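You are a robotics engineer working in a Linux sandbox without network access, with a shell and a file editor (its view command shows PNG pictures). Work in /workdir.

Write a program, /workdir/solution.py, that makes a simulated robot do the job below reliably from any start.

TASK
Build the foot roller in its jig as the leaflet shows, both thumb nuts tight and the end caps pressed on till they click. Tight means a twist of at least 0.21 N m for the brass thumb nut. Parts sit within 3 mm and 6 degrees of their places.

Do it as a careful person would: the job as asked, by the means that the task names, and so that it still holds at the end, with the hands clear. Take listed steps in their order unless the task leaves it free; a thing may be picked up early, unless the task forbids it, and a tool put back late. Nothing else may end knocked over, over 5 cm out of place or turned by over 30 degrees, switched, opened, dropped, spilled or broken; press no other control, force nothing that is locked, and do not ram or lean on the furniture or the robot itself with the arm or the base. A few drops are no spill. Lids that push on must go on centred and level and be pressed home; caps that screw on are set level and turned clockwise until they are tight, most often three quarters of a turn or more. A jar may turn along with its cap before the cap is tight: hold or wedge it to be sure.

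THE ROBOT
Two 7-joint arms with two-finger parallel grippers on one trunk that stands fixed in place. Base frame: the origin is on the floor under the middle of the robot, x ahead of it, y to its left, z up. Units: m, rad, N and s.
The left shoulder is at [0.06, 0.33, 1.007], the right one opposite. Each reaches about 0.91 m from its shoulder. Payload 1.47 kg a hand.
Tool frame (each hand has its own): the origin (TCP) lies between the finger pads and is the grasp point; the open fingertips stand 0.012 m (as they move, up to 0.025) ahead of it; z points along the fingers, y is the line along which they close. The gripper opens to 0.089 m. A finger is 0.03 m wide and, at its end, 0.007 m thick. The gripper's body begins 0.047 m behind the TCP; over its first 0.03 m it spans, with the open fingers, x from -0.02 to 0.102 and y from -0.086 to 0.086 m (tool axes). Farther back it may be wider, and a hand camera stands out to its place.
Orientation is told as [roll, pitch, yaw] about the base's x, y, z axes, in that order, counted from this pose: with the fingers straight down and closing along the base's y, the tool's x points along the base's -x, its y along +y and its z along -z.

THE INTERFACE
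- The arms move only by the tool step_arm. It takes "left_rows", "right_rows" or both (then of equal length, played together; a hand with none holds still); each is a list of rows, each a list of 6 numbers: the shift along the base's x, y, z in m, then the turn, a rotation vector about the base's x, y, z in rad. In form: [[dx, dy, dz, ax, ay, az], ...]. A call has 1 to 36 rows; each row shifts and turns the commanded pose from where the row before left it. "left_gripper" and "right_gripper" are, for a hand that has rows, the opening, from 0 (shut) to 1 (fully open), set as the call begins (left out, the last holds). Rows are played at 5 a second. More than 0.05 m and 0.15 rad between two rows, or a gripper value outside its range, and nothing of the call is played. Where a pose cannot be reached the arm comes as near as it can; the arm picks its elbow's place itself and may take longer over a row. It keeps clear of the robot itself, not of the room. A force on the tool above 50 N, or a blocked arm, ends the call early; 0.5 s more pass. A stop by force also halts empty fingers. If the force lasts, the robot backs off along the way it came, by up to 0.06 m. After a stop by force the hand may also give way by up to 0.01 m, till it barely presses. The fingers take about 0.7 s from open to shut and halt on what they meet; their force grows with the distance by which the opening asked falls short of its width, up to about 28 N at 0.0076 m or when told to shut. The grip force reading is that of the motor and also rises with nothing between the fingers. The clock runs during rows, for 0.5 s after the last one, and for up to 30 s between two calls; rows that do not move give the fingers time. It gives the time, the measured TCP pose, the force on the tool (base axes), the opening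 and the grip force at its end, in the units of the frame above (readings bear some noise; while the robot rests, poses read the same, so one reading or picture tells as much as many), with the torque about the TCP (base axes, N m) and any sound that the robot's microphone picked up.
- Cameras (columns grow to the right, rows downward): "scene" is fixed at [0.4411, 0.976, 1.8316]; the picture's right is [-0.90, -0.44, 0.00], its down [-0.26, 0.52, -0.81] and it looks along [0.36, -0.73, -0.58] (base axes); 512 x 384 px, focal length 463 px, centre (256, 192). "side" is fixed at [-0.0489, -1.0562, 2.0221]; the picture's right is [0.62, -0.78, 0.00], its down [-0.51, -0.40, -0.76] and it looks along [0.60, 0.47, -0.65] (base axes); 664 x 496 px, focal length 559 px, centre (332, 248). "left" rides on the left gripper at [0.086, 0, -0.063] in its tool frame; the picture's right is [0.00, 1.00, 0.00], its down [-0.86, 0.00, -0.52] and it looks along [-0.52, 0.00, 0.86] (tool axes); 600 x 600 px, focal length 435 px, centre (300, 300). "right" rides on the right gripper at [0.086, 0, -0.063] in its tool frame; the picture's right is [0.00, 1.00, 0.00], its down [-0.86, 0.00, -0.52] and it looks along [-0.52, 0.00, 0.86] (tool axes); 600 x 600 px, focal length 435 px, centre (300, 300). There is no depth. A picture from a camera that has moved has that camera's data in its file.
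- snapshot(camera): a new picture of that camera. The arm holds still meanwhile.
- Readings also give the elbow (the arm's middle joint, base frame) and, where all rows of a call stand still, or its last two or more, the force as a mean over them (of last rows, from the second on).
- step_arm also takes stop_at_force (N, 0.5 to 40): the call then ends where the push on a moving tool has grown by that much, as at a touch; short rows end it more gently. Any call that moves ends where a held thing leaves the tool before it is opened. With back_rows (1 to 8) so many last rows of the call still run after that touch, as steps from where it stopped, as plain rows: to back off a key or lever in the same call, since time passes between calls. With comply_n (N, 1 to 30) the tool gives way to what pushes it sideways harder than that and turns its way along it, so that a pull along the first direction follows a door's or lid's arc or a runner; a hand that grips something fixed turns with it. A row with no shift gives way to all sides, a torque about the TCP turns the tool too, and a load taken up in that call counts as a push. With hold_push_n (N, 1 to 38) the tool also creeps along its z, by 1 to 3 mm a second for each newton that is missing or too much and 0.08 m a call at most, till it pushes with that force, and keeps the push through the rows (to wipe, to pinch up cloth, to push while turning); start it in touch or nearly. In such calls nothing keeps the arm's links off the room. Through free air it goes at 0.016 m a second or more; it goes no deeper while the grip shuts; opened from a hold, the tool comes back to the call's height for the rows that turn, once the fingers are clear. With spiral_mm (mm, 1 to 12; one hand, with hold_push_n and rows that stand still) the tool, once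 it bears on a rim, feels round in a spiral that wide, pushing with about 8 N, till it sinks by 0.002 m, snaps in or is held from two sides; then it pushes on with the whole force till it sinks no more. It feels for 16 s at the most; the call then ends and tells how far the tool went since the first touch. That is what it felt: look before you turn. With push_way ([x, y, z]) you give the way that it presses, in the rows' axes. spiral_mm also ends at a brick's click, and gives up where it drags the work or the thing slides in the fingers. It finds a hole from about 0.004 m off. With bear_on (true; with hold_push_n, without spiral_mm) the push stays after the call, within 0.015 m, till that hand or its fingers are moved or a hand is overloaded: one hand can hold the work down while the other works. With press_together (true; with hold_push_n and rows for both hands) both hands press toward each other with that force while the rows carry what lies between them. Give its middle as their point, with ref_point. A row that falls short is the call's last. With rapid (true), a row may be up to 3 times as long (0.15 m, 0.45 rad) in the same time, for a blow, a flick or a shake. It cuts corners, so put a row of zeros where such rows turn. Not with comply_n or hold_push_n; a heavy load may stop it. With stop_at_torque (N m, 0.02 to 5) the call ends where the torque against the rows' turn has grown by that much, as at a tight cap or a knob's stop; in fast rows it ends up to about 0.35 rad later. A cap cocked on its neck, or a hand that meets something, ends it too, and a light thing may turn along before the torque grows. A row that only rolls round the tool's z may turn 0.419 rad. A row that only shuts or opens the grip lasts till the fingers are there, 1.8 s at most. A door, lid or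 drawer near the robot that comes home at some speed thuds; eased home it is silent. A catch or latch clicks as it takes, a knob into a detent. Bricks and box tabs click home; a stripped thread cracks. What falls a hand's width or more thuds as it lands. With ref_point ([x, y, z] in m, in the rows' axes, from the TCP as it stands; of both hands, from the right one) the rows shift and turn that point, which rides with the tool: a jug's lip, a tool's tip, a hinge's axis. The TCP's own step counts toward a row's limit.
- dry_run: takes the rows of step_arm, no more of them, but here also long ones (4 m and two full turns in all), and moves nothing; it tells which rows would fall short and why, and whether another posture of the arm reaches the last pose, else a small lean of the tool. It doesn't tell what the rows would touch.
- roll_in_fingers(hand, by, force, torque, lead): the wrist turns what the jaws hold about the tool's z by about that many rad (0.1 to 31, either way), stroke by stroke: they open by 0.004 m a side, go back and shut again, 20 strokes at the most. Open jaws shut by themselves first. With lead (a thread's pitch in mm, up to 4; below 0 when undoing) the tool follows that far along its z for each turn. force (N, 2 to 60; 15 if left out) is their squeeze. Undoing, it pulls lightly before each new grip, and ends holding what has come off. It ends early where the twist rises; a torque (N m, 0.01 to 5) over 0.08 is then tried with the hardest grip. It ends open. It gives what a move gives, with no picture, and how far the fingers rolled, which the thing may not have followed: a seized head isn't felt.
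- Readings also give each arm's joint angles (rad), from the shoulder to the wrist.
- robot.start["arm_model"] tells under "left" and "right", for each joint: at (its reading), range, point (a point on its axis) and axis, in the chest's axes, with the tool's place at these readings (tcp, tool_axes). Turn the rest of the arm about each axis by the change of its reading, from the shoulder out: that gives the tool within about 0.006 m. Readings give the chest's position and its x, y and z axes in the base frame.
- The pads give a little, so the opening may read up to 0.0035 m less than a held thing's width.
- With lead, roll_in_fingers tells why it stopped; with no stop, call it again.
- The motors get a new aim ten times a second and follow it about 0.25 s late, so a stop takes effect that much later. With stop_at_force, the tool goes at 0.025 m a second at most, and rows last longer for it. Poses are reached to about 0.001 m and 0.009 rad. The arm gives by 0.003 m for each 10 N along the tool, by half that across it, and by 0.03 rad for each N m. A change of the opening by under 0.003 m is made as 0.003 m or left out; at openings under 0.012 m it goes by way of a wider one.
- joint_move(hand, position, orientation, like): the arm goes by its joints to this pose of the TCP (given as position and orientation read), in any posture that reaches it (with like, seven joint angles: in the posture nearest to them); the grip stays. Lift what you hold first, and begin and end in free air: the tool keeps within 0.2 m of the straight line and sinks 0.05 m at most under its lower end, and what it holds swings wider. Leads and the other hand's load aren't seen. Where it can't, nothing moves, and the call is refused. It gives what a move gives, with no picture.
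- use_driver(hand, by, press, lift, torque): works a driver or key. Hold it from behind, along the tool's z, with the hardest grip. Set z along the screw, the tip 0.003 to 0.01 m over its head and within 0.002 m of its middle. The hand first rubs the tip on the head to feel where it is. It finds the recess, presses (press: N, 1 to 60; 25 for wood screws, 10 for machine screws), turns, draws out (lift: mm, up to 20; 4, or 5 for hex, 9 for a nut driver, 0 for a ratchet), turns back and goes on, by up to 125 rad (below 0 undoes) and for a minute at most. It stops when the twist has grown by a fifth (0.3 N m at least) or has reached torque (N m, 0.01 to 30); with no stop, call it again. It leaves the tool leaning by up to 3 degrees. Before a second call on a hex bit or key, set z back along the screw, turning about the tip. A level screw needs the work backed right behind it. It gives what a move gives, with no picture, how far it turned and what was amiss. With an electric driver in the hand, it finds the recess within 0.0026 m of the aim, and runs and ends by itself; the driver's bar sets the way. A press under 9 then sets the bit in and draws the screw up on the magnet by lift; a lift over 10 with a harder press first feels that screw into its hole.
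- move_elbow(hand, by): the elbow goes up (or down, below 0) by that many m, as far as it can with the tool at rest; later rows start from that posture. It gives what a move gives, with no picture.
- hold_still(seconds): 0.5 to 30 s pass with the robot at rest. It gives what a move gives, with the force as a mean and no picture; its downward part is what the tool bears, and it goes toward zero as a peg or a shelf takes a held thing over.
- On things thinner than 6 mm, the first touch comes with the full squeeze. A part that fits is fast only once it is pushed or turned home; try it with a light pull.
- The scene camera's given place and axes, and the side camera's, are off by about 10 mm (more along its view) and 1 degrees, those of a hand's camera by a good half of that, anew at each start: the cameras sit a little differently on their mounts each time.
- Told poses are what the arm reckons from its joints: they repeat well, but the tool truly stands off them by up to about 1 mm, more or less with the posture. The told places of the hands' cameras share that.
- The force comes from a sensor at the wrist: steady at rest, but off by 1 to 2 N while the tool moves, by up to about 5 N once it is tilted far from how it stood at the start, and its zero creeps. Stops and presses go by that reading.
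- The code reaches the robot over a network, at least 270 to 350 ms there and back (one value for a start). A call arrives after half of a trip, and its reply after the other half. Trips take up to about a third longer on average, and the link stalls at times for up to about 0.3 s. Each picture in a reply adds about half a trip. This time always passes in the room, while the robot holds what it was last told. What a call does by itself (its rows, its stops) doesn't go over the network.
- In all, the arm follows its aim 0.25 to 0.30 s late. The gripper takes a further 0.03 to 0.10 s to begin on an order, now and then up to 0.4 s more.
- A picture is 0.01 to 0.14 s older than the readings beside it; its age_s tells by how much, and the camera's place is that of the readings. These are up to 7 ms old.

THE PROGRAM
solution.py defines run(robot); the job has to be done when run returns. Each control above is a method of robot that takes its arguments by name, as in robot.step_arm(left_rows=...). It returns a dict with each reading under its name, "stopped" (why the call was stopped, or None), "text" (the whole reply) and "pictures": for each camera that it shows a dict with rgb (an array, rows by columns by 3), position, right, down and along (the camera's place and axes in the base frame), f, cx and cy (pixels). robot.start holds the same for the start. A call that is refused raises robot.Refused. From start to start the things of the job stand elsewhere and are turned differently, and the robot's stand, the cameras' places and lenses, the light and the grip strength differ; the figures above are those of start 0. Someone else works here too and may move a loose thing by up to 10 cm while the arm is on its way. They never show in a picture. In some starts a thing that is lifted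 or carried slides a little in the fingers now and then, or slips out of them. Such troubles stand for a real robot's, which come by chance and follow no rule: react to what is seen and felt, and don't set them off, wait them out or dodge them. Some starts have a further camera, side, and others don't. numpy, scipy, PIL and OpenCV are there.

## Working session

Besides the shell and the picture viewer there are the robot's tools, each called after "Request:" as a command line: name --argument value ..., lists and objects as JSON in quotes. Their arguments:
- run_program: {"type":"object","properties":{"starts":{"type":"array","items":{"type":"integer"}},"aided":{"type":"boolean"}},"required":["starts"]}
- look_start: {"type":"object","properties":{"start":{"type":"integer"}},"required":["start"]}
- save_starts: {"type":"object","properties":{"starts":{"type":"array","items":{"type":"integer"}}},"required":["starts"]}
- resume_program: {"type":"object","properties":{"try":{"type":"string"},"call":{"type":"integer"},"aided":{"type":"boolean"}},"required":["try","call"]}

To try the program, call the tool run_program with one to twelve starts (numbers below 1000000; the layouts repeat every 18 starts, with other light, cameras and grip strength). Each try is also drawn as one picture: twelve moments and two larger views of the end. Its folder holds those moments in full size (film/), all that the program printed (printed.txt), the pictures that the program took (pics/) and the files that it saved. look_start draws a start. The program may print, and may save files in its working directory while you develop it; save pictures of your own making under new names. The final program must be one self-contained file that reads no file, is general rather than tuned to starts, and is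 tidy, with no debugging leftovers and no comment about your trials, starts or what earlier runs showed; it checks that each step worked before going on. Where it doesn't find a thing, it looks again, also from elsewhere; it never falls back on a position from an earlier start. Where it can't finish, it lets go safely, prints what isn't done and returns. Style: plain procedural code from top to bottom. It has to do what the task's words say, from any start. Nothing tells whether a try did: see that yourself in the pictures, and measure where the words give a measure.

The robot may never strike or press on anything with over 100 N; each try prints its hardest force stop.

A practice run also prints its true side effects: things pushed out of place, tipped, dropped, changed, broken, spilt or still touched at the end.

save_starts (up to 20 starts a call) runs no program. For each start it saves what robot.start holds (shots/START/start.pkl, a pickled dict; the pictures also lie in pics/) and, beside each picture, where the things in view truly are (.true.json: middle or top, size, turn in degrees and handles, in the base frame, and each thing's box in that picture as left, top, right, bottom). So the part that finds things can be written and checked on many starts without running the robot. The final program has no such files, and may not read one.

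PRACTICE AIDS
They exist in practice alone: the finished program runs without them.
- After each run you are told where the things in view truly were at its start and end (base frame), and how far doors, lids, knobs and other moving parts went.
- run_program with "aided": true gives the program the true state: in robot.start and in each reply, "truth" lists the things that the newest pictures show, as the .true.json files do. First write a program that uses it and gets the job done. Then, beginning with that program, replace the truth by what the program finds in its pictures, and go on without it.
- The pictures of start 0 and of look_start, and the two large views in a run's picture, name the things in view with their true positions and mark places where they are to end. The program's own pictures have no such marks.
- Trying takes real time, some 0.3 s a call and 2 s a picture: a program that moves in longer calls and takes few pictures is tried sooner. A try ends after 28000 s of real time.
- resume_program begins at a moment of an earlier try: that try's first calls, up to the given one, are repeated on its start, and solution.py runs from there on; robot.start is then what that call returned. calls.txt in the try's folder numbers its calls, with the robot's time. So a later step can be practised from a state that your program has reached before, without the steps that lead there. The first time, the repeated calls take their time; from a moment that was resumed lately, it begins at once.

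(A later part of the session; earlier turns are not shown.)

```bash
cd /workdir && sed -n 985,1072p runs/016_start59/log.txt | cut -c1-200
```

```text
1203.0         . #575 r joint 0  0.5108 -0.1798 0.9945 e(-0.3 0.4 -0.5) F [0.9, -0.3, 0.0] Tz 0.0 w 0.0359 0.0 [ 1.4 -0.5 -0.9  2.4 -1.   0.7  0.9] 
1203.0       < fly right P(0.5111 -0.1801 0.9950|z 0.51 0.06 -0.86|x 0.85 0.09 0.52) = True cpu 0.0
1207.5         . #577 r joint 0  0.5330 -0.3790 0.9950 e(0.2 -0.0 0.0) F [0.5, 0.1, -0.3] Tz -0.03 w 0.0359 0.0 [-1.  -0.4  0.8  2.4  0.8  0.6 -0.9] 
1207.5       < fly right P(0.5329 -0.3789 0.9950|z 0.51 0.06 -0.86|x 0.85 0.09 0.52) = True cpu 0.0
1207.5       < fit_loose_part nut P(0.6107 -0.2698 0.7585|z 0.00 0.00 1.00|x 0.71 0.71 0.00) = (P(0.6119 -0.2713 0.7616|z -0.57 -0.01 0.82|x -0.82 -0.03 -0.57),0.837) cpu 0.2
1207.5     < examine = P(0.6119 -0.2713 0.7616|z -0.57 -0.01 0.82|x -0.82 -0.03 -0.57)
1207.5     < plan_move nut P(0.6119 -0.2713 0.7616|z -0.57 -0.01 0.82|x -0.82 -0.03 -0.57) = (right,P(0.0111 -0.0000 0.0198|z -0.61 0.00 -0.80|x 0.80 -0.00 -0.61),None) cpu 0.2
1207.5     > pick_up right nut P(0.6119 -0.2713 0.7616|z -0.57 -0.01 0.82|x -0.82 -0.03 -0.57) P(0.0111 -0.0000 0.0198|z -0.61 0.00 -0.80|x 0.80 -0.00 -0.61)
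1209.9       . #579 r step_ 1 g0.0440 0.5326 -0.3787 0.9940 e(-0.0 0.2 -0.2) F [0.9, -0.1, -0.3] Tz 0.0 w 0.044 0.0 
1212.2         . #580 r joint 0  0.6019 -0.2720 0.9895 e(0.4 -0.5 -0.1) F [0.7, -0.7, 0.2] Tz -0.03 w 0.044 0.1 [0.1 0.3 0.  1.6 0.  1.3 0.1] 
1214.8         . #581 r step_ 8  0.6012 -0.2712 0.8320 e(-0.3 0.3 0.2) F [0.9, 0.0, -0.3] Tz -0.02 w 0.044 0.0 
1214.8       < fly right P(0.6015 -0.2716 0.8318|z -0.04 -0.00 -1.00|x 1.00 0.02 -0.04) = True cpu 0.0
1214.8       measure nut v103 d [2.28 0.63 0.  ] rot [0. 0. 0.] score 0.74 P(0.6141 -0.2707 0.7616|z -0.57 -0.01 0.82|x -0.82 -0.03 -0.57)
1216.7       . #583 r step_ 2  0.6035 -0.2707 0.8301 e(-0.3 0.2 0.2) F [0.7, 0.0, -0.2] Tz -0.03 w 0.044 0.0 
1220.3       . #584 r step_ 13  0.6039 -0.2707 0.7816 e(0.1 0.2 -0.3) F [0.4, 0.1, -0.1] Tz -0.02 w 0.044 0.0 
1221.8       . #585 r step_ 1 g0.0000 0.6039 -0.2707 0.7820 e(0.1 0.2 0.1) F [0.6, -0.3, 0.1] Tz -0.02 w 0.0274 27.9 
1221.8       TRUE brass thumb nut [0.61, -0.27, 0.759] tilt 0 in tool [ 0.0071 -0.0004  0.0225]
1221.8       measure nut v104 d [ 0.73 -0.11  0.  ] rot [-0.  0. -0.] score 0.55 P(0.6148 -0.2704 0.7616|z -0.57 -0.01 0.82|x 0.82 0.02 0.57)
1221.8     < pick_up = P(0.0119 0.0001 0.0197|z -0.61 -0.00 -0.80|x 0.80 0.00 -0.61)
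1221.8     > put_on right nut P(0.0119 0.0001 0.0197|z -0.61 -0.00 -0.80|x 0.80 0.00 -0.61) 3 0.916
1221.8       > inspect right nut P(0.0119 0.0001 0.0197|z -0.61 -0.00 -0.80|x 0.80 0.00 -0.61) P(0.7251 -0.0742 0.9382|z 0.16 0.58 -0.80|x -0.21 -0.77 -0.61)
1228.6           . #588 r step_ 24  0.7462 0.0034 0.9732 e(0.3 0.4 0.5) F [0.7, 0.2, -0.8] Tz 0.03 w 0.0274 27.6 
1228.6         < carry right nut = True cpu 0.1
1228.6         TRUE brass thumb nut [0.746, 0.01, 0.949] tilt 35 in tool [ 0.007  -0.      0.0231]
1228.6         measure nut v105 d [-0.  0. -0.] rot [-0.  0.  0.] score 0.52 P(0.7443 0.0043 0.9488|z -0.00 -0.01 1.00|x -0.26 -0.97 -0.01)
1228.6         measure nut v105 d [ 1.57  0.   -3.5 ] rot [ 0.    -0.367 -0.   ] score 0.93 P(0.7435 0.0010 0.9506|z -0.09 -0.35 0.93|x -0.24 -0.90 -0.36)
1228.6       < inspect = P(0.0134 0.0001 0.0162|z -0.28 0.00 -0.96|x 0.96 -0.00 -0.28)
1228.6       > feel_down right nut P(0.7279 -0.0638 0.9347|z 0.07 0.27 -0.96|x -0.25 -0.93 -0.28) ((0,0,0),(0.0012,0,0),(0.0006,0.001039,0),(-0.0006,0.001039,0))
1231.6         . #590 r step_ 7  0.7289 -0.0633 0.9467 e(0.9 0.5 1.1) F [1.2, 0.0, 1.2] Tz 0.02 w 0.0266 28.0 
1233.3         . #591 r step_ 13  0.7288 -0.0635 0.9467 e(0.8 0.3 20.1) F [0.5, 0.1, 0.8] Tz 0.0 w 0.0266 27.8 STOP in row 4 (right hand): force
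1234.8         . #592 r step_ 3  0.7298 -0.0637 0.9492 e(0.6 0.1 -0.5) F [0.6, 0.2, -0.8] Tz 0.01 w 0.0266 27.3 
1236.9         . #593 r step_ 16  0.7301 -0.0637 0.9469 e(0.9 0.1 20.3) F [0.5, -0.1, 0.8] Tz 0.0 w 0.0266 28.3 STOP in row 6 (right hand): force
1238.4         . #594 r step_ 3  0.7293 -0.0629 0.9500 e(0.7 -0.1 0.1) F [0.6, 0.1, -0.6] Tz 0.01 w 0.0266 27.2 
1240.5         . #595 r step_ 16  0.7294 -0.0631 0.9468 e(0.8 -0.3 20.2) F [0.7, -0.2, 0.5] Tz 0.01 w 0.0266 27.9 STOP in row 6 (right hand): force
1242.1         . #596 r step_ 3  0.7277 -0.0628 0.9497 e(0.3 -0.0 -0.1) F [0.6, -0.3, -0.8] Tz 0.01 w 0.0266 27.5 
1244.1         . #597 r step_ 16  0.7281 -0.0628 0.9467 e(0.7 -0.0 20.1) F [0.4, -0.3, 0.2] Tz 0.01 w 0.0266 28.1 STOP in row 6 (right hand): force
1245.7         . #598 r step_ 3  0.7270 -0.0633 0.9491 e(0.2 0.5 -0.6) F [0.5, -0.2, -0.8] Tz 0.0 w 0.0266 27.8 
1247.9         . #599 r step_ 16  0.7273 -0.0631 0.9466 e(0.5 0.7 20.0) F [0.6, -0.1, 0.2] Tz 0.01 w 0.0266 28.1 STOP in row 6 (right hand): force
1249.4         . #600 r step_ 3  0.7277 -0.0643 0.9493 e(0.3 0.6 -0.3) F [0.5, -0.1, -0.6] Tz -0.01 w 0.0266 27.8 
1251.5         . #601 r step_ 16  0.7281 -0.0644 0.9466 e(0.7 0.5 20.0) F [0.4, 0.0, 0.3] Tz 0.0 w 0.0266 27.8 STOP in row 6 (right hand): force
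1253.1         . #602 r step_ 3  0.7294 -0.0646 0.9496 e(0.8 0.3 0.0) F [0.4, -0.2, -0.9] Tz 0.0 w 0.0266 28.1 
1255.2         . #603 r step_ 16  0.7295 -0.0646 0.9465 e(0.9 0.3 19.9) F [0.3, -0.3, 0.6] Tz 0.0 w 0.0266 28.2 STOP in row 6 (right hand): force
1256.5         . #604 r step_ 2  0.7294 -0.0645 0.9554 e(0.8 0.4 -0.2) F [0.4, 0.0, -0.8] Tz 0.0 w 0.0266 27.6 
1256.5       < feel_down = False
1256.5       > inspect right nut P(0.0134 0.0001 0.0162|z -0.28 0.00 -0.96|x 0.96 -0.00 -0.28) P(0.7279 -0.0638 0.9347|z 0.07 0.27 -0.96|x -0.25 -0.93 -0.28)
1259.5           . #606 r step_ 8  0.7120 -0.0045 0.9708 e(0.9 0.8 -0.2) F [0.5, -0.1, -1.0] Tz 0.0 w 0.0266 27.9 
1259.5         < carry right nut = True cpu 0.0
1259.5         TRUE brass thumb nut [0.712, -0.005, 0.948] tilt 10 in tool [ 0.0075 -0.0001  0.0224]
1259.5         < measure_rods {v106} (1,2,3) = True P(0.7294 -0.0006 -0.0008|z 0.00 0.00 1.00|x -0.01 1.00 0.00) 1.5848 cpu 0.0
1259.5         measure nut v106 d [0. 0. 0.] rot [-0. -0.  0.] score 0.33 P(0.7098 -0.0122 0.9523|z -0.00 -0.00 1.00|x -0.26 -0.97 -0.00)
1259.5         measure nut v106 d [ 2.19  0.   -3.67] rot [-0.     0.039  0.   ] score 0.31 P(0.7090 -0.0152 0.9552|z 0.01 0.04 1.00|x -0.26 -0.97 0.04)
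1259.5       < inspect = P(0.0134 0.0001 0.0162|z -0.28 0.00 -0.96|x 0.96 -0.00 -0.28)
1259.5       > feel_down right nut P(0.7347 -0.0624 0.9345|z 0.14 0.24 -0.96|x -0.48 -0.83 -0.28) ((0,0,0),(0.0012,0,0),(0.0006,0.001039,0),(-0.0006,0.001039,0))
1262.3         . #608 r step_ 6  0.7357 -0.0619 0.9507 e(1.1 0.5 5.2) F [-1.8, -0.6, 5.4] Tz -0.02 w 0.0263 27.9 
1264.1         . #609 r step_ 13  0.7358 -0.0613 0.9493 e(1.2 1.1 22.8) F [0.4, 0.1, -0.7] Tz 0.0 w 0.0263 28.0 STOP in row 4 (right hand): force
1265.6         . #610 r step_ 3  0.7365 -0.0622 0.9527 e(0.7 0.2 0.4) F [0.5, 0.1, -0.9] Tz 0.0 w 0.0263 27.9 
1267.8         . #611 r step_ 18  0.7364 -0.0619 0.9492 e(0.6 0.5 22.7) F [0.7, 0.4, 0.6] Tz 0.0 w 0.0263 27.6 STOP in row 6 (right hand): force
1269.3         . #612 r step_ 3  0.7357 -0.0612 0.9521 e(0.5 0.2 -0.1) F [0.2, 0.3, -0.9] Tz -0.02 w 0.0263 27.8 
1271.4         . #613 r step_ 18  0.7361 -0.0612 0.9491 e(0.9 0.2 22.6) F [0.3, 0.0, 0.5] Tz -0.01 w 0.0263 28.6 STOP in row 6 (right hand): force
1272.9         . #614 r step_ 3  0.7344 -0.0609 0.9521 e(0.4 0.5 -0.0) F [0.4, -0.1, -0.7] Tz 0.0 w 0.0263 28.3 
1275.1         . #615 r step_ 18  0.7349 -0.0609 0.9491 e(0.9 0.5 22.6) F [0.4, 0.0, 0.5] Tz 0.0 w 0.0263 28.0 STOP in row 6 (right hand): force
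1276.7         . #616 r step_ 3  0.7340 -0.0620 0.9522 e(0.6 0.4 0.1) F [0.4, 0.1, -0.8] Tz 0.0 w 0.0263 28.0 
1278.8         . #617 r step_ 18  0.7346 -0.0621 0.9490 e(1.2 0.3 22.5) F [0.4, 0.0, 0.5] Tz 0.0 w 0.0263 28.5 STOP in row 6 (right hand): force
1280.4         . #618 r step_ 3  0.7350 -0.0631 0.9516 e(1.0 0.4 -0.4) F [0.4, -0.1, -0.9] Tz 0.0 w 0.0263 27.6 
1282.4         . #619 r step_ 18  0.7350 -0.0629 0.9490 e(1.0 0.6 22.5) F [0.9, -0.1, 0.9] Tz 0.02 w 0.0263 27.8 STOP in row 6 (right hand): force
1283.9         . #620 r step_ 3  0.7364 -0.0631 0.9516 e(1.2 0.4 -0.4) F [0.6, -0.1, -0.7] Tz 0.01 w 0.0263 28.2 
1286.1         . #621 r step_ 18  0.7366 -0.0630 0.9488 e(1.4 0.5 22.3) F [0.5, -0.1, 0.2] Tz 0.0 w 0.0263 27.9 STOP in row 6 (right hand): force
1287.5         . #622 r step_ 3  0.7375 -0.0611 0.9519 e(0.9 0.3 0.1) F [0.7, 0.0, -0.7] Tz 0.01 w 0.0263 28.1 
1289.6         . #623 r step_ 17  0.7379 -0.0610 0.9489 e(1.3 0.4 22.4) F [0.5, 0.1, 0.5] Tz 0.0 w 0.0263 27.8 STOP in row 6 (right hand): force
1291.2         . #624 r step_ 3  0.7355 -0.0602 0.9519 e(0.8 0.0 0.0) F [0.8, -0.1, -0.9] Tz 0.01 w 0.0263 27.6 
1293.2         . #625 r step_ 17  0.7357 -0.0600 0.9488 e(1.0 0.2 22.3) F [0.8, 0.3, 0.6] Tz 0.01 w 0.0263 28.1 STOP in row 6 (right hand): force
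1294.8         . #626 r step_ 3  0.7339 -0.0611 0.9521 e(1.1 0.2 0.3) F [0.5, 0.0, -0.6] Tz 0.0 w 0.0263 27.5 
1296.8         . #627 r step_ 17  0.7339 -0.0614 0.9488 e(1.1 -0.1 22.3) F [0.5, 0.2, 0.3] Tz 0.0 w 0.0263 27.9 STOP in row 6 (right hand): force
1298.3         . #628 r step_ 3  0.7335 -0.0631 0.9516 e(0.8 0.4 -0.2) F [0.6, 0.0, -0.9] Tz 0.0 w 0.0263 27.9 
1300.3         . #629 r step_ 17  0.7338 -0.0630 0.9488 e(1.1 0.5 22.3) F [0.0, 0.1, 1.0] Tz -0.01 w 0.0263 28.3 STOP in row 6 (right hand): force
1301.8         . #630 r step_ 3  0.7354 -0.0646 0.9515 e(0.8 0.0 -0.3) F [0.4, -0.1, -0.9] Tz 0.0 w 0.0263 28.0 
1303.9         . #631 r step_ 17  0.7356 -0.0645 0.9486 e(1.0 0.1 22.1) F [0.7, 0.1, 0.7] Tz 0.01 w 0.0263 28.2 STOP in row 6 (right hand): force
1305.5         . #632 r step_ 3  0.7372 -0.0635 0.9516 e(0.7 0.1 0.0) F [0.6, -0.2, -0.8] Tz 0.0 w 0.0263 27.6 
1307.6         . #633 r step_ 17  0.7372 -0.0636 0.9488 e(0.7 -0.0 22.3) F [0.4, 0.2, 0.4] Tz -0.01 w 0.0263 27.9 STOP in row 6 (right hand): force
1308.9         . #634 r step_ 2  0.7370 -0.0635 0.9551 e(0.5 0.1 -0.4) F [0.6, 0.3, -0.8] Tz 0.0 w 0.0263 27.9 
1308.9       < feel_down = False
1308.9     < put_on = False
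1308.9     > lay_down right nut P(0.0119 0.0001 0.0197|z -0.61 -0.00 -0.80|x 0.80 0.00 -0.61) P(0.6119 -0.2713 0.7616|z -0.57 -0.01 0.82|x -0.82 -0.03 -0.57)
1315.5         . #636 r step_ 26  0.6020 -0.2704 0.8017 e(1.2 1.0 -0.1) F [0.5, -0.2, -0.8] Tz -0.03 w 0.0263 27.9 
1315.5       < carry right nut = True cpu 0.0
1318.7       . #637 r step_ 17  0.6025 -0.2703 0.7849 e(1.7 1.1 15.1) F [0.7, 0.1, 0.1] Tz -0.01 w 0.0263 27.7 STOP in row 11 (right hand): force
1320.0       . #638 r step_ 1 g0.0360 0.6025 -0.2702 0.7849 e(1.7 1.2 0.0) F [0.9, -0.1, 0.2] Tz -0.01 w 0.0359 0.0 
1320.0     < lay_down = None
```

```bash
cd /workdir && sed -n 245,410p runs/016_start62/log.txt | grep -v "^.\{7\} *\. #.* step_ .*e(.*Tz [-0-9.]* w [0-9.]* [0-9.]* *$" | cut -c1-250
```

```text
 257.3     < examine = P(0.8106 0.0655 0.7600|z 0.88 0.48 -0.00|x 0.02 -0.03 -1.00)
 257.3     < plan_move ribbed P(0.8106 0.0655 0.7600|z 0.88 0.48 -0.00|x 0.02 -0.03 -1.00) = None cpu 1.0
 257.3   < bring = None
 257.3   > bring ribbed 3 0.787 1
 257.3     > examine ribbed P(0.8106 0.0655 0.7600|z 0.88 0.48 -0.00|x 0.02 -0.03 -1.00) P(0.7300 -0.1695 0.8948|z 0.00 0.00 1.00|x 0.00 1.00 0.00)
 257.3       < plan_move ribbed P(0.8106 0.0655 0.7600|z 0.88 0.48 -0.00|x 0.02 -0.03 -1.00) = None cpu 1.0
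 262.0         . #135 l joint 0  0.7589 0.1897 0.9955 e(-0.0 0.0 0.5) F [-0.3, 0.0, -0.1] Tz 0.02 w 0.0889 0.0 [ 0.2  0.5 -0.   1.5  0.2  0.6 -0.3] 
 262.0       < fly left P(0.7589 0.1897 0.9950|z 0.49 -0.17 -0.86|x 0.81 -0.28 0.52) = True cpu 0.0
 264.5         . #137 l joint 0  0.6924 0.0010 0.9945 e(-0.1 -0.0 -0.5) F [-0.3, 0.4, 0.1] Tz -0.01 w 0.0889 0.0 [ 0.4  0.5  0.1  1.5 -0.2  0.6  0.3] 
 264.5       < fly left P(0.6925 0.0010 0.9950|z 0.49 -0.17 -0.86|x 0.81 -0.28 0.52) = True cpu 0.0
 264.5       < fit_loose_part ribbed P(0.8093 0.0638 0.7680|z 0.00 0.00 1.00|x 0.85 0.52 0.00) = (P(0.8105 0.0655 0.7600|z 0.87 0.49 0.00|x 0.10 -0.18 -0.98),0.8869) cpu 0.1
 264.5     < examine = P(0.8105 0.0655 0.7600|z 0.87 0.49 0.00|x 0.10 -0.18 -0.98)
 264.5     < plan_move ribbed P(0.8105 0.0655 0.7600|z 0.87 0.49 0.00|x 0.10 -0.18 -0.98) = None cpu 1.0
 264.5   < bring = None
 264.5   > bring ribbed 3 0.787 2
 264.5     > examine ribbed P(0.7281 0.3038 0.7680|z 0.00 0.00 1.00|x 0.65 0.76 0.00) P(0.7300 -0.1695 0.8948|z 0.00 0.00 1.00|x 0.00 1.00 0.00)
 264.5       < plan_move ribbed P(0.7281 0.3038 0.7680|z 0.00 0.00 1.00|x 0.65 0.76 0.00) = (left,P(-0.0092 0.0000 0.0171|z 0.64 -0.00 -0.76|x 0.76 -0.00 0.64),None) cpu 0.2
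 268.4         . #139 l joint 0  0.6412 0.4089 0.9950 e(-0.8 1.7 0.0) F [0.2, -0.2, 0.0] Tz 0.03 w 0.0889 0.0 [-0.1  0.1 -0.1  2.1  0.2  0.5 -0.4] 
 268.4       < fly left P(0.6420 0.4072 0.9950|z 0.52 -0.02 -0.86|x 0.86 -0.03 0.52) = True cpu 0.0
 271.1         . #141 l joint 0  0.6343 0.2068 0.9948 e(0.1 -0.6 -0.2) F [-0.3, -0.2, 0.1] Tz 0.01 w 0.0889 0.0 [ 0.2  0.1  0.   2.1 -0.2  0.5  0.4] 
 271.1       < fly left P(0.6342 0.2074 0.9950|z 0.52 -0.02 -0.86|x 0.86 -0.03 0.52) = True cpu 0.0
 271.1       < fit_loose_part ribbed P(0.7283 0.3041 0.7680|z 0.00 0.00 1.00|x 0.45 0.89 0.00) = (P(0.7279 0.3035 0.7680|z -0.00 0.00 1.00|x 1.00 0.03 0.00),0.958) cpu 0.1
 271.1     < examine = P(0.7279 0.3035 0.7680|z -0.00 0.00 1.00|x 1.00 0.03 0.00)
 271.1     < plan_move ribbed P(0.7279 0.3035 0.7680|z -0.00 0.00 1.00|x 1.00 0.03 0.00) = (left,P(-0.0092 0.0000 0.0171|z 0.64 -0.00 -0.76|x 0.76 -0.00 0.64),None) cpu 0.2
 271.1     > pick_up left ribbed P(0.7279 0.3035 0.7680|z -0.00 0.00 1.00|x 1.00 0.03 0.00) P(-0.0092 0.0000 0.0171|z 0.64 -0.00 -0.76|x 0.76 -0.00 0.64)
 274.9         . #144 l joint 0  0.7244 0.3024 0.9928 e(0.4 -0.7 -0.2) F [-0.4, -0.6, 0.0] Tz 0.04 w 0.0562 0.1 [-0.2  0.3  0.2  1.9 -0.5  0.3  0.5] 
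 277.3       < fly left P(0.7240 0.3031 0.8370|z 0.64 0.06 -0.76|x 0.76 0.07 0.64) = True cpu 0.0
 277.3       measure ribbed v43 d [-0.49  0.34  0.01] rot [ 0. -0. -0.] score 0.98 P(0.7275 0.3038 0.7680|z -0.00 0.00 1.00|x 1.00 0.03 0.00)
 285.0       TRUE ribbed roller [0.728, 0.305, 0.768] tilt 0 in tool [-0.0088 -0.0005  0.0178]
 285.0       measure ribbed v44 d [-0.1  -0.09  0.  ] rot [ 0. -0. -0.] score 0.96 P(0.7272 0.3043 0.7680|z -0.00 0.00 1.00|x 1.00 0.08 0.00)
 285.0     < pick_up = P(-0.0095 0.0001 0.0172|z 0.64 0.00 -0.76|x 0.76 0.00 0.64)
 285.0     > put_on left ribbed P(-0.0095 0.0001 0.0172|z 0.64 0.00 -0.76|x 0.76 0.00 0.64) 3 0.787
 285.0       > inspect left ribbed P(-0.0095 0.0001 0.0172|z 0.64 0.00 -0.76|x 0.76 0.00 0.64) P(0.7273 -0.1667 0.9141|z 0.46 -0.46 -0.76|x 0.54 -0.54 0.64)
 292.9         < carry left ribbed = True cpu 0.0
 292.9         TRUE ribbed roller [0.674, -0.113, 0.952] tilt 0 in tool [-0.0084 -0.      0.018 ]
 292.9         < measure_rods {v45} (0,1,2,3) = True P(0.7287 -0.0997 -0.0005|z 0.00 0.00 1.00|x -0.00 1.00 0.00) 1.5722 cpu 0.0
 292.9         measure ribbed v45 d [0. 0. 0.] rot [ 0. -0.  0.] score 0.86 P(0.6730 -0.1121 0.9519|z -0.00 0.00 1.00|x 0.71 -0.70 0.00)
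 292.9         measure ribbed v45 d [ 0.69 -0.   -0.16] rot [-0.     0.009 -0.   ] score 0.87 P(0.6733 -0.1124 0.9524|z -0.01 0.01 1.00|x 0.71 -0.70 0.01)
 292.9       < inspect = P(-0.0095 0.0001 0.0172|z 0.64 0.00 -0.76|x 0.76 0.00 0.64)
 292.9       > feel_down left ribbed P(0.7261 -0.1659 0.9138|z 0.46 -0.46 -0.76|x 0.54 -0.54 0.64) ((0,0,0),(0.0012,0,0),(0.0006,0.001039,0),(-0.0006,0.001039,0))
 301.3       < feel_down = True
 302.6       . #156 l step_ 1 g0.0480 0.7267 -0.1661 0.9117 e(0.5 -0.2 0.9) F [-0.5, -0.1, 0.4] Tz 0.04 w 0.048 0.1  || heard: thud
 302.6     < put_on = True
 302.6   < bring = left
 302.6   > is_in_place left ribbed 3 0.787
 307.1       . #158 l joint 0  0.5589 -0.1678 0.9953 e(0.0 0.9 0.3) F [-0.4, 0.3, 0.0] Tz -0.04 w 0.048 0.1 [ 1.3  0.5 -0.5  1.6 -0.6  0.7  1.3] 
 307.1     < fly left P(0.5588 -0.1687 0.9950|z 0.72 0.00 -0.70|x 0.70 -0.00 0.72) = True cpu 0.0
 307.1   < is_in_place = True
 307.1 < build_in = None
 307.1 > build_in studded 0 0.825
 307.1   > bring studded 0 0.825 0
 307.1     > examine studded P(0.6463 0.1639 0.7680|z 0.00 0.00 1.00|x 0.89 0.45 0.00) P(0.7286 -0.0307 0.8945|z 0.00 0.00 1.00|x -0.00 1.00 0.00)
 307.1       < plan_move studded P(0.6463 0.1639 0.7680|z 0.00 0.00 1.00|x 0.89 0.45 0.00) = (right,P(-0.0083 0.0000 0.0175|z 0.52 -0.00 -0.85|x 0.85 -0.00 0.52),None) cpu 0.2
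 311.9         . #160 l joint 0  0.4198 0.5597 1.0998 e(-0.2 -0.3 -0.2) F [-0.4, -0.1, 0.1] Tz 0.01 w 0.048 0.1 [-1.4 -0.6  0.5  2.3  0.7  1.1 -1.1] 
 311.9       < fly left P(0.4200 0.5600 1.1000|z 0.52 0.00 -0.86|x 0.86 -0.00 0.52) = True cpu 0.0
 315.9         . #161 r joint 0  0.5128 0.1822 0.9953 e(-0.3 -0.1 0.3) F [0.1, -0.2, -0.4] Tz 0.01 w 0.0484 0.0 [ 0.6  0.4  0.3  1.7 -0.4  0.6  0.4] 
 315.9       < fly right P(0.5130 0.1824 0.9950|z 0.40 0.33 -0.86|x 0.65 0.55 0.52) = True cpu 0.0
 319.6         . #163 r joint 0  0.6416 0.0300 0.9947 e(-0.3 0.6 -0.3) F [-0.2, -0.3, -0.4] Tz 0.0 w 0.0484 0.1 [ 0.7  0.4 -0.2  1.7  0.3  0.6 -0.4] 
 319.6       < fly right P(0.6419 0.0294 0.9950|z 0.40 0.33 -0.86|x 0.65 0.55 0.52) = True cpu 0.0
 319.6       < fit_loose_part studded P(0.6487 0.1662 0.7680|z 0.00 0.00 1.00|x -0.55 0.83 0.00) = (P(0.6491 0.1644 0.7680|z 0.00 -0.00 1.00|x 0.98 -0.22 -0.00),0.863) cpu 0.2
 319.6     < examine = P(0.6491 0.1644 0.7680|z 0.00 -0.00 1.00|x 0.98 -0.22 -0.00)
 319.6     < plan_move studded P(0.6491 0.1644 0.7680|z 0.00 -0.00 1.00|x 0.98 -0.22 -0.00) = (right,P(-0.0083 0.0000 0.0175|z 0.52 -0.00 -0.85|x 0.85 -0.00 0.52),None) cpu 0.2
 319.6     > pick_up right studded P(0.6491 0.1644 0.7680|z 0.00 -0.00 1.00|x 0.98 -0.22 -0.00) P(-0.0083 0.0000 0.0175|z 0.52 -0.00 -0.85|x 0.85 -0.00 0.52)
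 323.8         . #166 r joint 0  0.6474 0.1634 0.9937 e(-0.1 0.3 0.5) F [-0.2, -0.5, -0.2] Tz 0.0 w 0.0566 0.1 [ 0.7  0.7  0.   1.2 -0.   0.7  0. ] 
 326.2       < fly right P(0.6475 0.1631 0.8373|z 0.41 0.33 -0.85|x 0.67 0.53 0.52) = True cpu 0.0
 326.2       measure studded v49 d [0. 0. 0.] rot [0. 0. 0.] score 0.00 P(0.6491 0.1644 0.7680|z 0.00 -0.00 1.00|x 0.98 -0.22 -0.00)
 326.2     < pick_up = None
 326.2   < bring = None
 326.2   > bring studded 0 0.825 1
 326.2     > examine studded P(0.6491 0.1644 0.7680|z 0.00 -0.00 1.00|x 0.98 -0.22 -0.00) P(0.7286 -0.0307 0.8945|z 0.00 0.00 1.00|x -0.00 1.00 0.00)
 326.2       < plan_move studded P(0.6491 0.1644 0.7680|z 0.00 -0.00 1.00|x 0.98 -0.22 -0.00) = (right,P(-0.0083 0.0000 0.0175|z 0.52 -0.00 -0.85|x 0.85 -0.00 0.52),None) cpu 0.2
 331.9         . #170 r joint 0  0.5169 0.1835 0.9950 e(1.0 0.4 -0.0) F [0.0, -0.4, -0.5] Tz 0.02 w 0.0566 0.1 [ 0.6  0.4  0.3  1.7 -0.3  0.6  0.4] 
 331.9       < fly right P(0.5159 0.1831 0.9950|z 0.40 0.33 -0.86|x 0.66 0.55 0.52) = True cpu 0.0
 334.6         . #172 r joint 0  0.6455 0.0303 0.9950 e(1.0 0.3 0.0) F [0.1, -0.3, -0.5] Tz 0.01 w 0.0566 0.1 [ 0.7  0.4 -0.2  1.7  0.3  0.6 -0.4] 
 334.6       < fly right P(0.6445 0.0299 0.9950|z 0.40 0.33 -0.86|x 0.66 0.55 0.52) = True cpu 0.0
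 334.6     < examine = None
 334.6   < bring = None
 334.6   > bring studded 0 0.825 2
 334.6     > examine studded P(0.8077 0.2015 0.7680|z 0.00 0.00 1.00|x 0.39 0.92 0.00) P(0.7286 -0.0307 0.8945|z 0.00 0.00 1.00|x -0.00 1.00 0.00)
 334.6       < plan_move studded P(0.8077 0.2015 0.7680|z 0.00 0.00 1.00|x 0.39 0.92 0.00) = (left,P(-0.0092 0.0000 0.0171|z 0.64 -0.00 -0.76|x 0.76 -0.00 0.64),None) cpu 0.2
 339.1         . #174 r joint 0  0.4202 -0.5598 1.1000 e(0.2 0.2 -0.0) F [-0.2, -0.2, -0.4] Tz 0.01 w 0.0566 0.2 [-1.4 -0.6  0.5  2.3  0.8  1.1 -1.2] 
 339.1       < fly right P(0.4200 -0.5600 1.1000|z 0.52 0.00 -0.86|x 0.86 -0.00 0.52) = True cpu 0.0
 342.9         . #175 l joint 0  0.7357 0.3162 0.9944 e(-0.2 0.9 -0.6) F [-0.2, 0.1, 0.2] Tz -0.01 w 0.048 0.1 [ 0.3  0.4 -0.4  1.7  0.4  0.6 -0.4] 
 342.9       < fly left P(0.7359 0.3153 0.9950|z 0.51 -0.09 -0.86|x 0.84 -0.14 0.52) = True cpu 0.0
 345.9         . #177 l joint 0  0.7013 0.1185 0.9948 e(-0.8 0.4 -0.2) F [-0.3, 0.3, 0.2] Tz -0.02 w 0.048 0.1 [-0.   0.4  0.4  1.7 -0.4  0.6  0.4] 
 345.9       < fly left P(0.7021 0.1182 0.9950|z 0.51 -0.09 -0.86|x 0.84 -0.14 0.52) = True cpu 0.0
 345.9       < fit_loose_part studded P(0.8044 0.2024 0.7680|z 0.00 0.00 1.00|x -0.98 0.20 0.00) = (P(0.8056 0.2053 0.7600|z -0.98 0.21 -0.00|x -0.01 -0.05 -1.00),0.8447) cpu 0.2
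 345.9     < examine = P(0.8056 0.2053 0.7600|z -0.98 0.21 -0.00|x -0.01 -0.05 -1.00)
 345.9     < plan_move studded P(0.8056 0.2053 0.7600|z -0.98 0.21 -0.00|x -0.01 -0.05 -1.00) = (left,P(0.0079 -0.0000 0.0199|z -0.87 0.00 -0.50|x 0.50 -0.00 -0.87),None) cpu 0.1
 345.9     > pick_up left studded P(0.8056 0.2053 0.7600|z -0.98 0.21 -0.00|x -0.01 -0.05 -1.00) P(0.0079 -0.0000 0.0199|z -0.87 0.00 -0.50|x 0.50 -0.00 -0.87)
 350.9         . #180 l joint 0  0.7891 0.2089 0.9932 e(-0.1 0.1 -0.0) F [-0.2, 0.1, 0.1] Tz -0.01 w 0.0562 0.0 [ 0.2  0.6  0.   1.4  0.   0.7 -0.1] 
 353.4       < fly left P(0.7892 0.2087 0.8233|z 0.49 -0.10 -0.87|x 0.85 -0.18 0.50) = True cpu 0.0
 353.4       measure studded v54 d [-0.33  0.5  -0.  ] rot [ 0.  0. -0.] score 0.78 P(0.8053 0.2058 0.7600|z -0.98 0.21 -0.00|x -0.01 -0.05 -1.00)
 360.3       TRUE studded roller [0.806, 0.206, 0.759] tilt 90 in tool [ 0.0085 -0.0003  0.0205]
 360.3       measure studded v55 d [ 0.18 -0.14 -0.  ] rot [ 0.  0. -0.] score 0.71 P(0.8054 0.2058 0.7600|z -0.98 0.20 0.00|x 0.00 -0.00 1.00)
 360.3     < pick_up = P(0.0085 0.0001 0.0194|z -0.87 -0.00 -0.50|x 0.50 0.00 -0.87)
 360.3     > put_on left studded P(0.0085 0.0001 0.0194|z -0.87 -0.00 -0.50|x 0.50 0.00 -0.87) 0 0.825
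 360.3       > inspect left studded P(0.0085 0.0001 0.0194|z -0.87 -0.00 -0.50|x 0.50 0.00 -0.87) P(0.7253 -0.0185 0.9115|z 0.22 -0.84 -0.50|x -0.13 0.48 -0.87)
 364.0             !! REFUSED joint_move it found no way there; nothing moved
 367.4             . #188 l step_ 21  0.7680 0.0724 1.0121 e(22.0 168.2 -24.9) F [0.0, 0.3, 0.2] Tz -0.01 w 0.0402 25.1  || left hand out of reach, approached as far as the arm can: row 10 (row 10: the arm is stretched; short by 0.016 m and 0.122 rad
 367.4           < fly left P(0.7460 -0.0958 1.0155|z 0.22 -0.84 -0.50|x -0.13 0.48 -0.87) = False cpu 0.0
 367.4         < carry left studded = False cpu 0.0
 367.4       < inspect = None
 367.4     < put_on = False
 367.4     > lay_down left studded P(0.0085 0.0001 0.0194|z -0.87 -0.00 -0.50|x 0.50 0.00 -0.87) P(0.8056 0.2053 0.7600|z -0.98 0.21 -0.00|x -0.01 -0.05 -1.00)
 372.7       < carry left studded = True cpu 0.0
 376.3       . #191 l step_ 17  0.7898 0.2096 0.7724 e(0.7 0.7 11.8) F [-0.5, 0.2, 0.8] Tz -0.01 w 0.0402 24.9 STOP in row 14 (left hand): force
 377.6     < lay_down = None
 377.6   < bring = None
 377.6   > bring studded 0 0.825 3
 377.6     > examine studded P(0.8064 0.2059 0.7599|z -0.98 0.21 -0.00|x -0.00 0.00 1.00) P(0.7286 -0.0307 0.8945|z 0.00 0.00 1.00|x -0.00 1.00 0.00)
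 377.6       < plan_move studded P(0.8064 0.2059 0.7599|z -0.98 0.21 -0.00|x -0.00 0.00 1.00) = (left,P(0.0052 -0.0000 0.0226|z -0.75 0.00 -0.66|x 0.66 -0.00 -0.75),None) cpu 1.1
 383.9         . #194 l joint 0  0.7348 0.3187 0.9954 e(0.7 -0.6 0.4) F [-0.3, 0.1, 0.3] Tz 0.0 w 0.048 0.0 [ 0.3  0.4 -0.4  1.7  0.4  0.6 -0.4] 
 383.9       < fly left P(0.7340 0.3193 0.9950|z 0.51 -0.08 -0.86|x 0.84 -0.14 0.52) = True cpu 0.0
 387.6         . #196 l joint 0  0.7008 0.1220 0.9948 e(-0.5 -0.0 -0.2) F [-0.3, 0.2, -0.2] Tz -0.01 w 0.048 0.1 [ 0.   0.4  0.4  1.7 -0.4  0.6  0.4] 
 387.6       < fly left P(0.7012 0.1220 0.9950|z 0.51 -0.08 -0.86|x 0.84 -0.14 0.52) = True cpu 0.0
 387.6       < fit_loose_part studded P(0.8052 0.2014 0.7680|z 0.00 0.00 1.00|x -0.98 0.20 0.00) = (P(0.8062 0.2050 0.7600|z -0.98 0.20 -0.00|x -0.02 -0.11 -0.99),0.8672) cpu 0.1
 387.6     < examine = P(0.8062 0.2050 0.7600|z -0.98 0.20 -0.00|x -0.02 -0.11 -0.99)
 387.6     < plan_move studded P(0.8062 0.2050 0.7600|z -0.98 0.20 -0.00|x -0.02 -0.11 -0.99) = (left,P(0.0052 -0.0000 0.0226|z -0.75 0.00 -0.66|x 0.66 -0.00 -0.75),None) cpu 1.0
 387.6     > pick_up left studded P(0.8062 0.2050 0.7600|z -0.98 0.20 -0.00|x -0.02 -0.11 -0.99) P(0.0052 -0.0000 0.0226|z -0.75 0.00 -0.66|x 0.66 -0.00 -0.75)
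 392.9         . #199 l joint 0  0.7875 0.2095 0.9930 e(-0.2 0.8 0.1) F [-0.5, 0.1, -0.2] Tz -0.01 w 0.0562 0.1 [ 0.4  0.5 -0.3  1.6  0.5  0.3 -0.4] 
 395.6       < fly left P(0.7877 0.2087 0.8235|z 0.65 -0.13 -0.75|x 0.74 -0.15 0.66) = True cpu 0.0
 395.6       measure studded v58 d [-0.54  0.63 -0.01] rot [-0. -0. -0.] score 0.82 P(0.8057 0.2056 0.7600|z -0.98 0.20 -0.00|x -0.02 -0.11 -0.99)
 403.3       TRUE studded roller [0.807, 0.206, 0.759] tilt 90 in tool [ 0.0052 -0.0003  0.024 ]
 403.3       measure studded v59 d [-0.3   0.03 -0.01] rot [-0. -0. -0.] score 0.86 P(0.8058 0.2059 0.7600|z -0.98 0.20 -0.00|x -0.00 0.00 1.00)
 403.3     < pick_up = P(0.0049 0.0000 0.0225|z -0.75 -0.00 -0.66|x 0.66 0.00 -0.75)
 403.3     > put_on left studded P(0.0049 0.0000 0.0225|z -0.75 -0.00 -0.66|x 0.66 0.00 -0.75) 0 0.825
 403.3       > inspect left studded P(0.0049 0.0000 0.0225|z -0.75 -0.00 -0.66|x 0.66 0.00 -0.75) P(0.7218 -0.0189 0.9131|z 0.38 -0.65 -0.66|x -0.33 0.57 -0.75)
 411.8         < carry left studded = True cpu 0.1
 411.8         TRUE studded roller [0.773, -0.107, 0.978] tilt 176 in tool [-0.0027 -0.0016  0.0293]
 411.8         measure studded v60 d [0. 0. 0.] rot [ 0. -0. -0.] score 0.25 P(0.7693 -0.0974 0.9768|z -0.00 -0.00 1.00|x -0.50 0.87 -0.00)
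 411.8         measure studded v60 d [-9.8   0.    8.67] rot [ 0.   0.1 -0. ] score 0.64 P(0.7758 -0.1087 0.9784|z 0.05 -0.09 0.99|x -0.49 0.86 0.10)
 411.8       < inspect = P(-0.0049 0.0000 0.0312|z -0.81 0.00 -0.58|x 0.58 0.00 -0.81)
 411.8       > feel_down left studded P(0.7014 -0.0380 0.9087|z 0.79 0.21 -0.58|x -0.56 -0.15 -0.81) ((0,0,0),(0.0012,0,0),(0.0006,0.001039,0),(-0.0006,0.001039,0))
 415.3         . #209 l step_ 14  0.7159 -0.0508 0.9951 e(14.5 -12.8 45.0) F [-0.7, 0.3, -0.3] Tz -0.03 w 0.0402 24.2  || left hand out of reach, approached as far as the arm can: row 9 (row 9: joint 7 at its end (1 is at the shoulder); short by 0.00
 425.3         . #211 l step_ 9  0.7154 -0.0509 0.9202 e(-0.5 -0.1 14.6) F [-1.1, -3.5, 1.5] Tz -0.16 w 0.0402 24.1 STOP in row 5 (left hand): force
 426.7         . #212 l step_ 5  0.7156 -0.0510 0.9216 e(13.0 -13.0 -1.6) F [-1.5, -3.0, -0.5] Tz -0.05 w 0.0402 24.4  || left hand out of reach, approached as far as the arm can: row 2 (row 2: joint 7 at its end (1 is at the shoulder); short by 0.00
 428.6         . #213 l step_ 8  0.7157 -0.0511 0.9193 e(0.1 -0.1 13.7) F [-1.8, -1.2, 0.8] Tz 0.03 w 0.0402 24.1 STOP in row 5 (left hand): force
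```

```bash
cd /workdir && cat > tmp/skim.sh <<'E'
#!/bin/bash
# skim.sh run from to : log without plain moves
sed -n "${2:-1},${3:-\$}p" /workdir/runs/$1/log.txt | grep -v "^.\{7\} *\. #.*e(.*Tz [-0-9.]* w [0-9.]* [0-9.]* *\(\[.*\] *\)\?$" | grep -v "< fly .*= True\|> examine\|< examine = P\|> put_on\|> inspect\|> pick_up\|< build_in\|> feel_down" | sed 's/|x [-0-9. ]*)/)/g; s/cpu [0-9.]*//; s/  */ /g' | cut -c1-${4:-170}
E
chmod +x tmp/skim.sh
for s in 64 68 70 58; do echo "=== $s"; n=$(grep -n "> build_in" runs/016_start$s/log.txt | tail -1 | cut -d: -f1); tmp/skim.sh 016_start$s $n | head -36; done
```

```text
=== 64
 676.0 > build_in bar 0 0.893
 676.0 > bring bar 0 0.893 0
 676.0 < plan_move bar P(0.7110 -0.3045 0.7570|z 0.00 0.00 1.00) = (right,P(-0.0073 0.0000 0.0213|z 0.56 -0.00 -0.83),None) 
 688.0 < fit_loose_part bar P(0.7109 -0.3020 0.7570|z 0.00 0.00 1.00) = (P(0.7105 -0.3042 0.7570|z -0.00 0.00 1.00),0.9255) 
 688.0 < plan_move bar P(0.7105 -0.3042 0.7570|z -0.00 0.00 1.00) = (right,P(-0.0073 0.0000 0.0213|z 0.56 -0.00 -0.83),None) 
 696.5 measure bar v82 d [ 0.03 -0.82 0.05] rot [0. 0. 0.] score 0.96 P(0.7106 -0.3050 0.7571|z -0.00 -0.00 1.00)
 703.9 TRUE side bar [0.71, -0.305, 0.757] tilt 0 in tool [-0.0066 -0.0005 0.0215]
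 703.9 measure bar v83 d [0.08 0.62 0.06] rot [0. 0. 0.] score 0.90 P(0.7106 -0.3050 0.7572|z 0.00 -0.00 1.00)
 703.9 < pick_up = P(-0.0066 0.0001 0.0214|z 0.56 0.00 -0.83)
 710.7 < carry right bar = True 
 710.7 TRUE side bar [0.613, -0.059, 0.97] tilt 0 in tool [-0.0066 -0.0006 0.0223]
 710.7 < measure_rods {v84} (0,1,2,3) = True P(0.6800 -0.0003 0.0006|z 0.00 0.00 1.00) 1.5739 
 710.7 measure bar v84 d [ 0. -0. -0.] rot [ 0. 0. -0.] score 0.82 P(0.6137 -0.0594 0.9708|z 0.00 -0.00 1.00)
 710.7 measure bar v84 d [ 0.96 0.05 -1.39] rot [-0. -0.003 0. ] score 0.94 P(0.6137 -0.0594 0.9724|z 0.00 0.00 1.00)
 710.7 < inspect = P(-0.0066 0.0001 0.0214|z 0.56 0.00 -0.83)
 719.9 . #344 r step_ 27 0.6808 -0.0070 0.9147 e(0.8 -0.0 7.7) F [0.1, 0.1, 0.3] Tz -0.01 w 0.0499 27.8 STOP in row 27 (right hand): force
 719.9 < feel_down = True
 721.2 < put_on = True
 721.2 < bring = right
 721.2 > is_in_place right bar 0 0.893
 728.9 < is_in_place = False
 809.4 < search bar 1 = False [] TRUE [('side', [0.68, 0.0, 0.893], 0)]
=== 68
 354.4 > build_in jade 2 0.825
 354.4 > bring jade 2 0.825 0
 354.4 < plan_move jade P(0.5304 0.2810 0.7680|z 0.00 0.00 1.00) = (left,P(-0.0083 0.0000 0.0175|z 0.52 -0.00 -0.85),None) 
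 363.7 < fit_loose_part jade P(0.5305 0.2800 0.7680|z 0.00 0.00 1.00) = (P(0.5309 0.2806 0.7680|z -0.00 -0.00 1.00),0.8821) 
 363.7 < plan_move jade P(0.5309 0.2806 0.7680|z -0.00 -0.00 1.00) = (left,P(-0.0083 0.0000 0.0175|z 0.52 -0.00 -0.85),None) 
 372.4 measure jade v50 d [-0.35 -0.1 -0.01] rot [-0. 0. 0.] score 0.96 P(0.5306 0.2805 0.7680|z 0.00 0.00 1.00)
 378.8 TRUE jade roller [0.532, 0.281, 0.768] tilt 0 in tool [-0.0071 -0.0007 0.0176]
 378.8 measure jade v51 d [-0.38 0.07 -0.01] rot [ 0. 0. -0.] score 0.91 P(0.5304 0.2806 0.7680|z -0.00 0.00 1.00)
 378.8 < pick_up = P(-0.0084 -0.0000 0.0169|z 0.52 0.00 -0.85)
 382.7 . #191 l step_ 26 0.5330 0.1192 0.8367 e(-4.7 170.6 -135.1) F [-0.8, 1.0, 0.5] Tz 0.01 w 0.0 22.0 STOP in row 11 (left hand): the held thing left the tool
 382.7 < carry left jade = False 
 382.7 < inspect = None
 382.7 < put_on = False
 410.5 < search jade 1 = True ['P(0.5275 0.1605 0.7680'] TRUE [('jade', [0.529, 0.162, 0.768], 0), ('jade', [0.581, -0.077, 0.825], 0)]
 410.5 < bring = None
 410.5 > bring jade 2 0.825 1
 410.5 < plan_move jade P(0.5275 0.1605 0.7680|z 0.00 0.00 1.00) = (left,P(-0.0083 0.0000 0.0175|z 0.52 -0.00 -0.85),None) 
 419.2 < fit_loose_part jade P(0.5275 0.1610 0.7680|z 0.00 0.00 1.00) = (P(0.5275 0.1612 0.7680|z 0.00 0.00 1.00),0.929) 
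 419.2 < plan_move jade P(0.5275 0.1612 0.7680|z 0.00 0.00 1.00) = (left,P(-0.0083 0.0000 0.0175|z 0.52 -0.00 -0.85),None) 
 427.3 measure jade v60 d [-0.31 0.46 -0.01] rot [-0. 0. 0.] score 0.97 P(0.5272 0.1617 0.7680|z 0.00 0.00 1.00)
 434.5 TRUE jade roller [0.529, 0.161, 0.768] tilt 0 in tool [-0.0064 -0.0012 0.0179]
 434.5 measure jade v61 d [ 0.07 0.16 -0.01] rot [0. 0. 0.] score 0.92 P(0.5269 0.1612 0.7680|z 0.00 -0.00 1.00)
 434.5 < pick_up = P(-0.0080 -0.0002 0.0169|z 0.52 -0.00 -0.85)
 440.2 < carry left jade = True 
 440.2 TRUE jade roller [0.54, -0.053, 0.953] tilt 0 in tool [-0.0071 -0.0008 0.0178]
 440.2 < measure_rods {v62} (0,1,2,3) = True P(0.5788 -0.0993 -0.0001|z 0.00 0.00 1.00) 1.5709 
 440.2 measure jade v62 d [-0. 0. -0.] rot [0. 0. 0.] score 0.89 P(0.5389 -0.0523 0.9533|z 0.00 -0.00 1.00)
 440.2 measure jade v62 d [ 1.23 0.02 -0.77] rot [0. 0.018 0. ] score 0.91 P(0.5392 -0.0529 0.9546|z -0.01 0.01 1.00)
 440.2 < inspect = P(-0.0080 -0.0002 0.0169|z 0.52 -0.00 -0.85)
 448.3 < feel_down = True
 452.2 < put_on = True
 452.2 < bring = left
 452.2 > is_in_place left jade 2 0.825
 459.5 < is_in_place = False
 538.5 < search jade 1 = False [] TRUE [('jade', [0.58, -0.123, 0.825], 0), ('jade', [0.581, -0.077, 0.825], 0)]
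=== 70
 856.0 > build_in bar 0 0.893
 856.0 > bring bar 0 0.893 0
 856.0 < plan_move bar P(0.6610 -0.4570 0.7570|z 0.00 0.00 1.00) = (right,P(-0.0044 0.0000 0.0212|z 0.39 -0.00 -0.92),None) 
 866.9 < fit_loose_part bar P(0.6615 -0.4530 0.7570|z 0.00 0.00 1.00) = (P(0.6609 -0.4552 0.7591|z -0.11 -0.00 0.99),0.8765) 
 866.9 < plan_move bar P(0.6609 -0.4552 0.7591|z -0.11 -0.00 0.99) = None 
 866.9 < bring = None
 866.9 > bring bar 0 0.893 1
 866.9 < plan_move bar P(0.6609 -0.4552 0.7591|z -0.11 -0.00 0.99) = None 
 874.6 < fit_loose_part bar P(0.6615 -0.4530 0.7570|z 0.00 0.00 1.00) = (P(0.6608 -0.4552 0.7589|z -0.09 -0.00 1.00),0.8995) 
 874.6 < plan_move bar P(0.6608 -0.4552 0.7589|z -0.09 -0.00 1.00) = None 
 874.6 < bring = None
 874.6 > bring bar 0 0.893 2
 874.6 < plan_move bar P(0.6608 -0.4552 0.7589|z -0.09 -0.00 1.00) = None 
 882.5 < fit_loose_part bar P(0.6615 -0.4530 0.7570|z 0.00 0.00 1.00) = (P(0.6608 -0.4553 0.7589|z -0.10 -0.00 0.99),0.8939) 
 882.5 < plan_move bar P(0.6608 -0.4553 0.7589|z -0.10 -0.00 0.99) = None 
 882.5 < bring = None
 882.5 > bring bar 0 0.893 3
 882.5 < plan_move bar P(0.6608 -0.4553 0.7589|z -0.10 -0.00 0.99) = None 
 890.2 < fit_loose_part bar P(0.6615 -0.4535 0.7570|z 0.00 0.00 1.00) = (P(0.6609 -0.4555 0.7591|z -0.11 -0.00 0.99),0.8693) 
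 890.2 < plan_move bar P(0.6609 -0.4555 0.7591|z -0.11 -0.00 0.99) = None 
 890.2 < bring = None
 890.2 > bring bar 0 0.893 4
 890.2 < plan_move bar P(0.6609 -0.4555 0.7591|z -0.11 -0.00 0.99) = None 
 898.1 < fit_loose_part bar P(0.6619 -0.4535 0.7570|z 0.00 0.00 1.00) = (P(0.6609 -0.4551 0.7588|z -0.12 -0.00 0.99),0.8667) 
 898.1 < plan_move bar P(0.6609 -0.4551 0.7588|z -0.12 -0.00 0.99) = None 
 898.1 < bring = None
 898.1 > bring bar 0 0.893 5
 898.1 < plan_move bar P(0.6609 -0.4551 0.7588|z -0.12 -0.00 0.99) = None 
 906.7 < fit_loose_part bar P(0.6615 -0.4530 0.7570|z 0.00 0.00 1.00) = (P(0.6609 -0.4552 0.7594|z -0.10 -0.00 0.99),0.8727) 
 906.7 < plan_move bar P(0.6609 -0.4552 0.7594|z -0.10 -0.00 0.99) = None 
 906.7 < bring = None
 906.7 > bring bar 0 0.893 6
 906.7 < plan_move bar P(0.6609 -0.4552 0.7594|z -0.10 -0.00 0.99) = None 
 915.1 < fit_loose_part bar P(0.6615 -0.4540 0.7570|z 0.00 0.00 1.00) = (P(0.6608 -0.4556 0.7593|z -0.10 -0.00 0.99),0.8768) 
 915.1 < plan_move bar P(0.6608 -0.4556 0.7593|z -0.10 -0.00 0.99) = None 
 915.1 < bring = None
=== 58
 634.3 > build_in ribbed 3 0.863
 634.3 > bring ribbed 3 0.863 0
 634.3 < plan_move ribbed P(0.4950 0.2135 0.7680|z 0.00 0.00 1.00) = (left,P(-0.0092 0.0000 0.0171|z 0.64 -0.00 -0.76),None) 
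 646.1 < fit_loose_part ribbed P(0.4952 0.2133 0.7680|z 0.00 0.00 1.00) = (P(0.4945 0.2124 0.7680|z -0.00 0.00 1.00),0.9151) 
 646.1 < plan_move ribbed P(0.4945 0.2124 0.7680|z -0.00 0.00 1.00) = (left,P(-0.0092 0.0000 0.0171|z 0.64 -0.00 -0.76),None) 
 653.3 measure ribbed v80 d [0.88 1.12 0.01] rot [-0. -0. -0.] score 0.99 P(0.4954 0.2135 0.7680|z -0.00 0.00 1.00)
 660.7 TRUE ribbed roller [0.496, 0.213, 0.768] tilt 0 in tool [-0.0085 -0.0004 0.0168]
 660.7 measure ribbed v81 d [-0.4 -0.02 0. ] rot [-0. -0. -0.] score 0.99 P(0.4951 0.2127 0.7680|z -0.00 0.00 1.00)
 660.7 < pick_up = P(-0.0090 0.0002 0.0163|z 0.64 -0.00 -0.76)
 668.8 < carry left ribbed = True 
 668.8 TRUE ribbed roller [0.525, -0.212, 0.952] tilt 0 in tool [-0.0088 -0.0002 0.0167]
 668.8 < measure_rods {v82} (0,1,2,3) = True P(0.5793 -0.1995 0.0003|z 0.00 0.00 1.00) 1.5703 
 668.8 measure ribbed v82 d [ 0. -0. 0.] rot [-0. -0. -0.] score 0.86 P(0.5245 -0.2120 0.9522|z -0.00 -0.00 1.00)
 668.8 measure ribbed v82 d [ 0.69 -0.01 -0.27] rot [-0. 0.003 -0. ] score 0.85 P(0.5247 -0.2122 0.9528|z -0.00 -0.00 1.00)
 668.8 < inspect = P(-0.0090 0.0002 0.0163|z 0.64 -0.00 -0.76)
 670.8 . #311 l step_ 6 0.5297 -0.2174 0.9709 e(-47.1 48.5 15.8) F [0.1, 0.0, 0.0] Tz -0.01 w 0.0384 26.7 || left hand out of reach, approached as far as the arm can: row
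 678.0 < feel_down = True
 679.4 . #313 l step_ 1 g0.0480 0.5302 -0.2171 0.9121 e(0.5 0.3 1.5) F [0.1, -0.2, 0.5] Tz 0.0 w 0.0475 0.1 || heard: thud
 679.4 < put_on = True
 679.4 < bring = left
 679.4 > is_in_place left ribbed 3 0.863
 681.1 . #314 l step_ 5 0.5308 -0.2165 0.9887 e(1.1 0.9 -4.4) F [0.3, -0.2, 0.3] Tz -0.02 w 0.0475 0.1 || left hand out of reach, approached as far as the arm can: row 4 
 686.2 < is_in_place = False
 770.6 < search ribbed 1 = False [] TRUE [('ribb', [0.534, -0.219, 0.771], 0), ('ribb', [0.58, -0.131, 0.863], 0), ('ribb', [0.58, -0.269, 0.787], 0), ('ribb', [0.58, -0.
```

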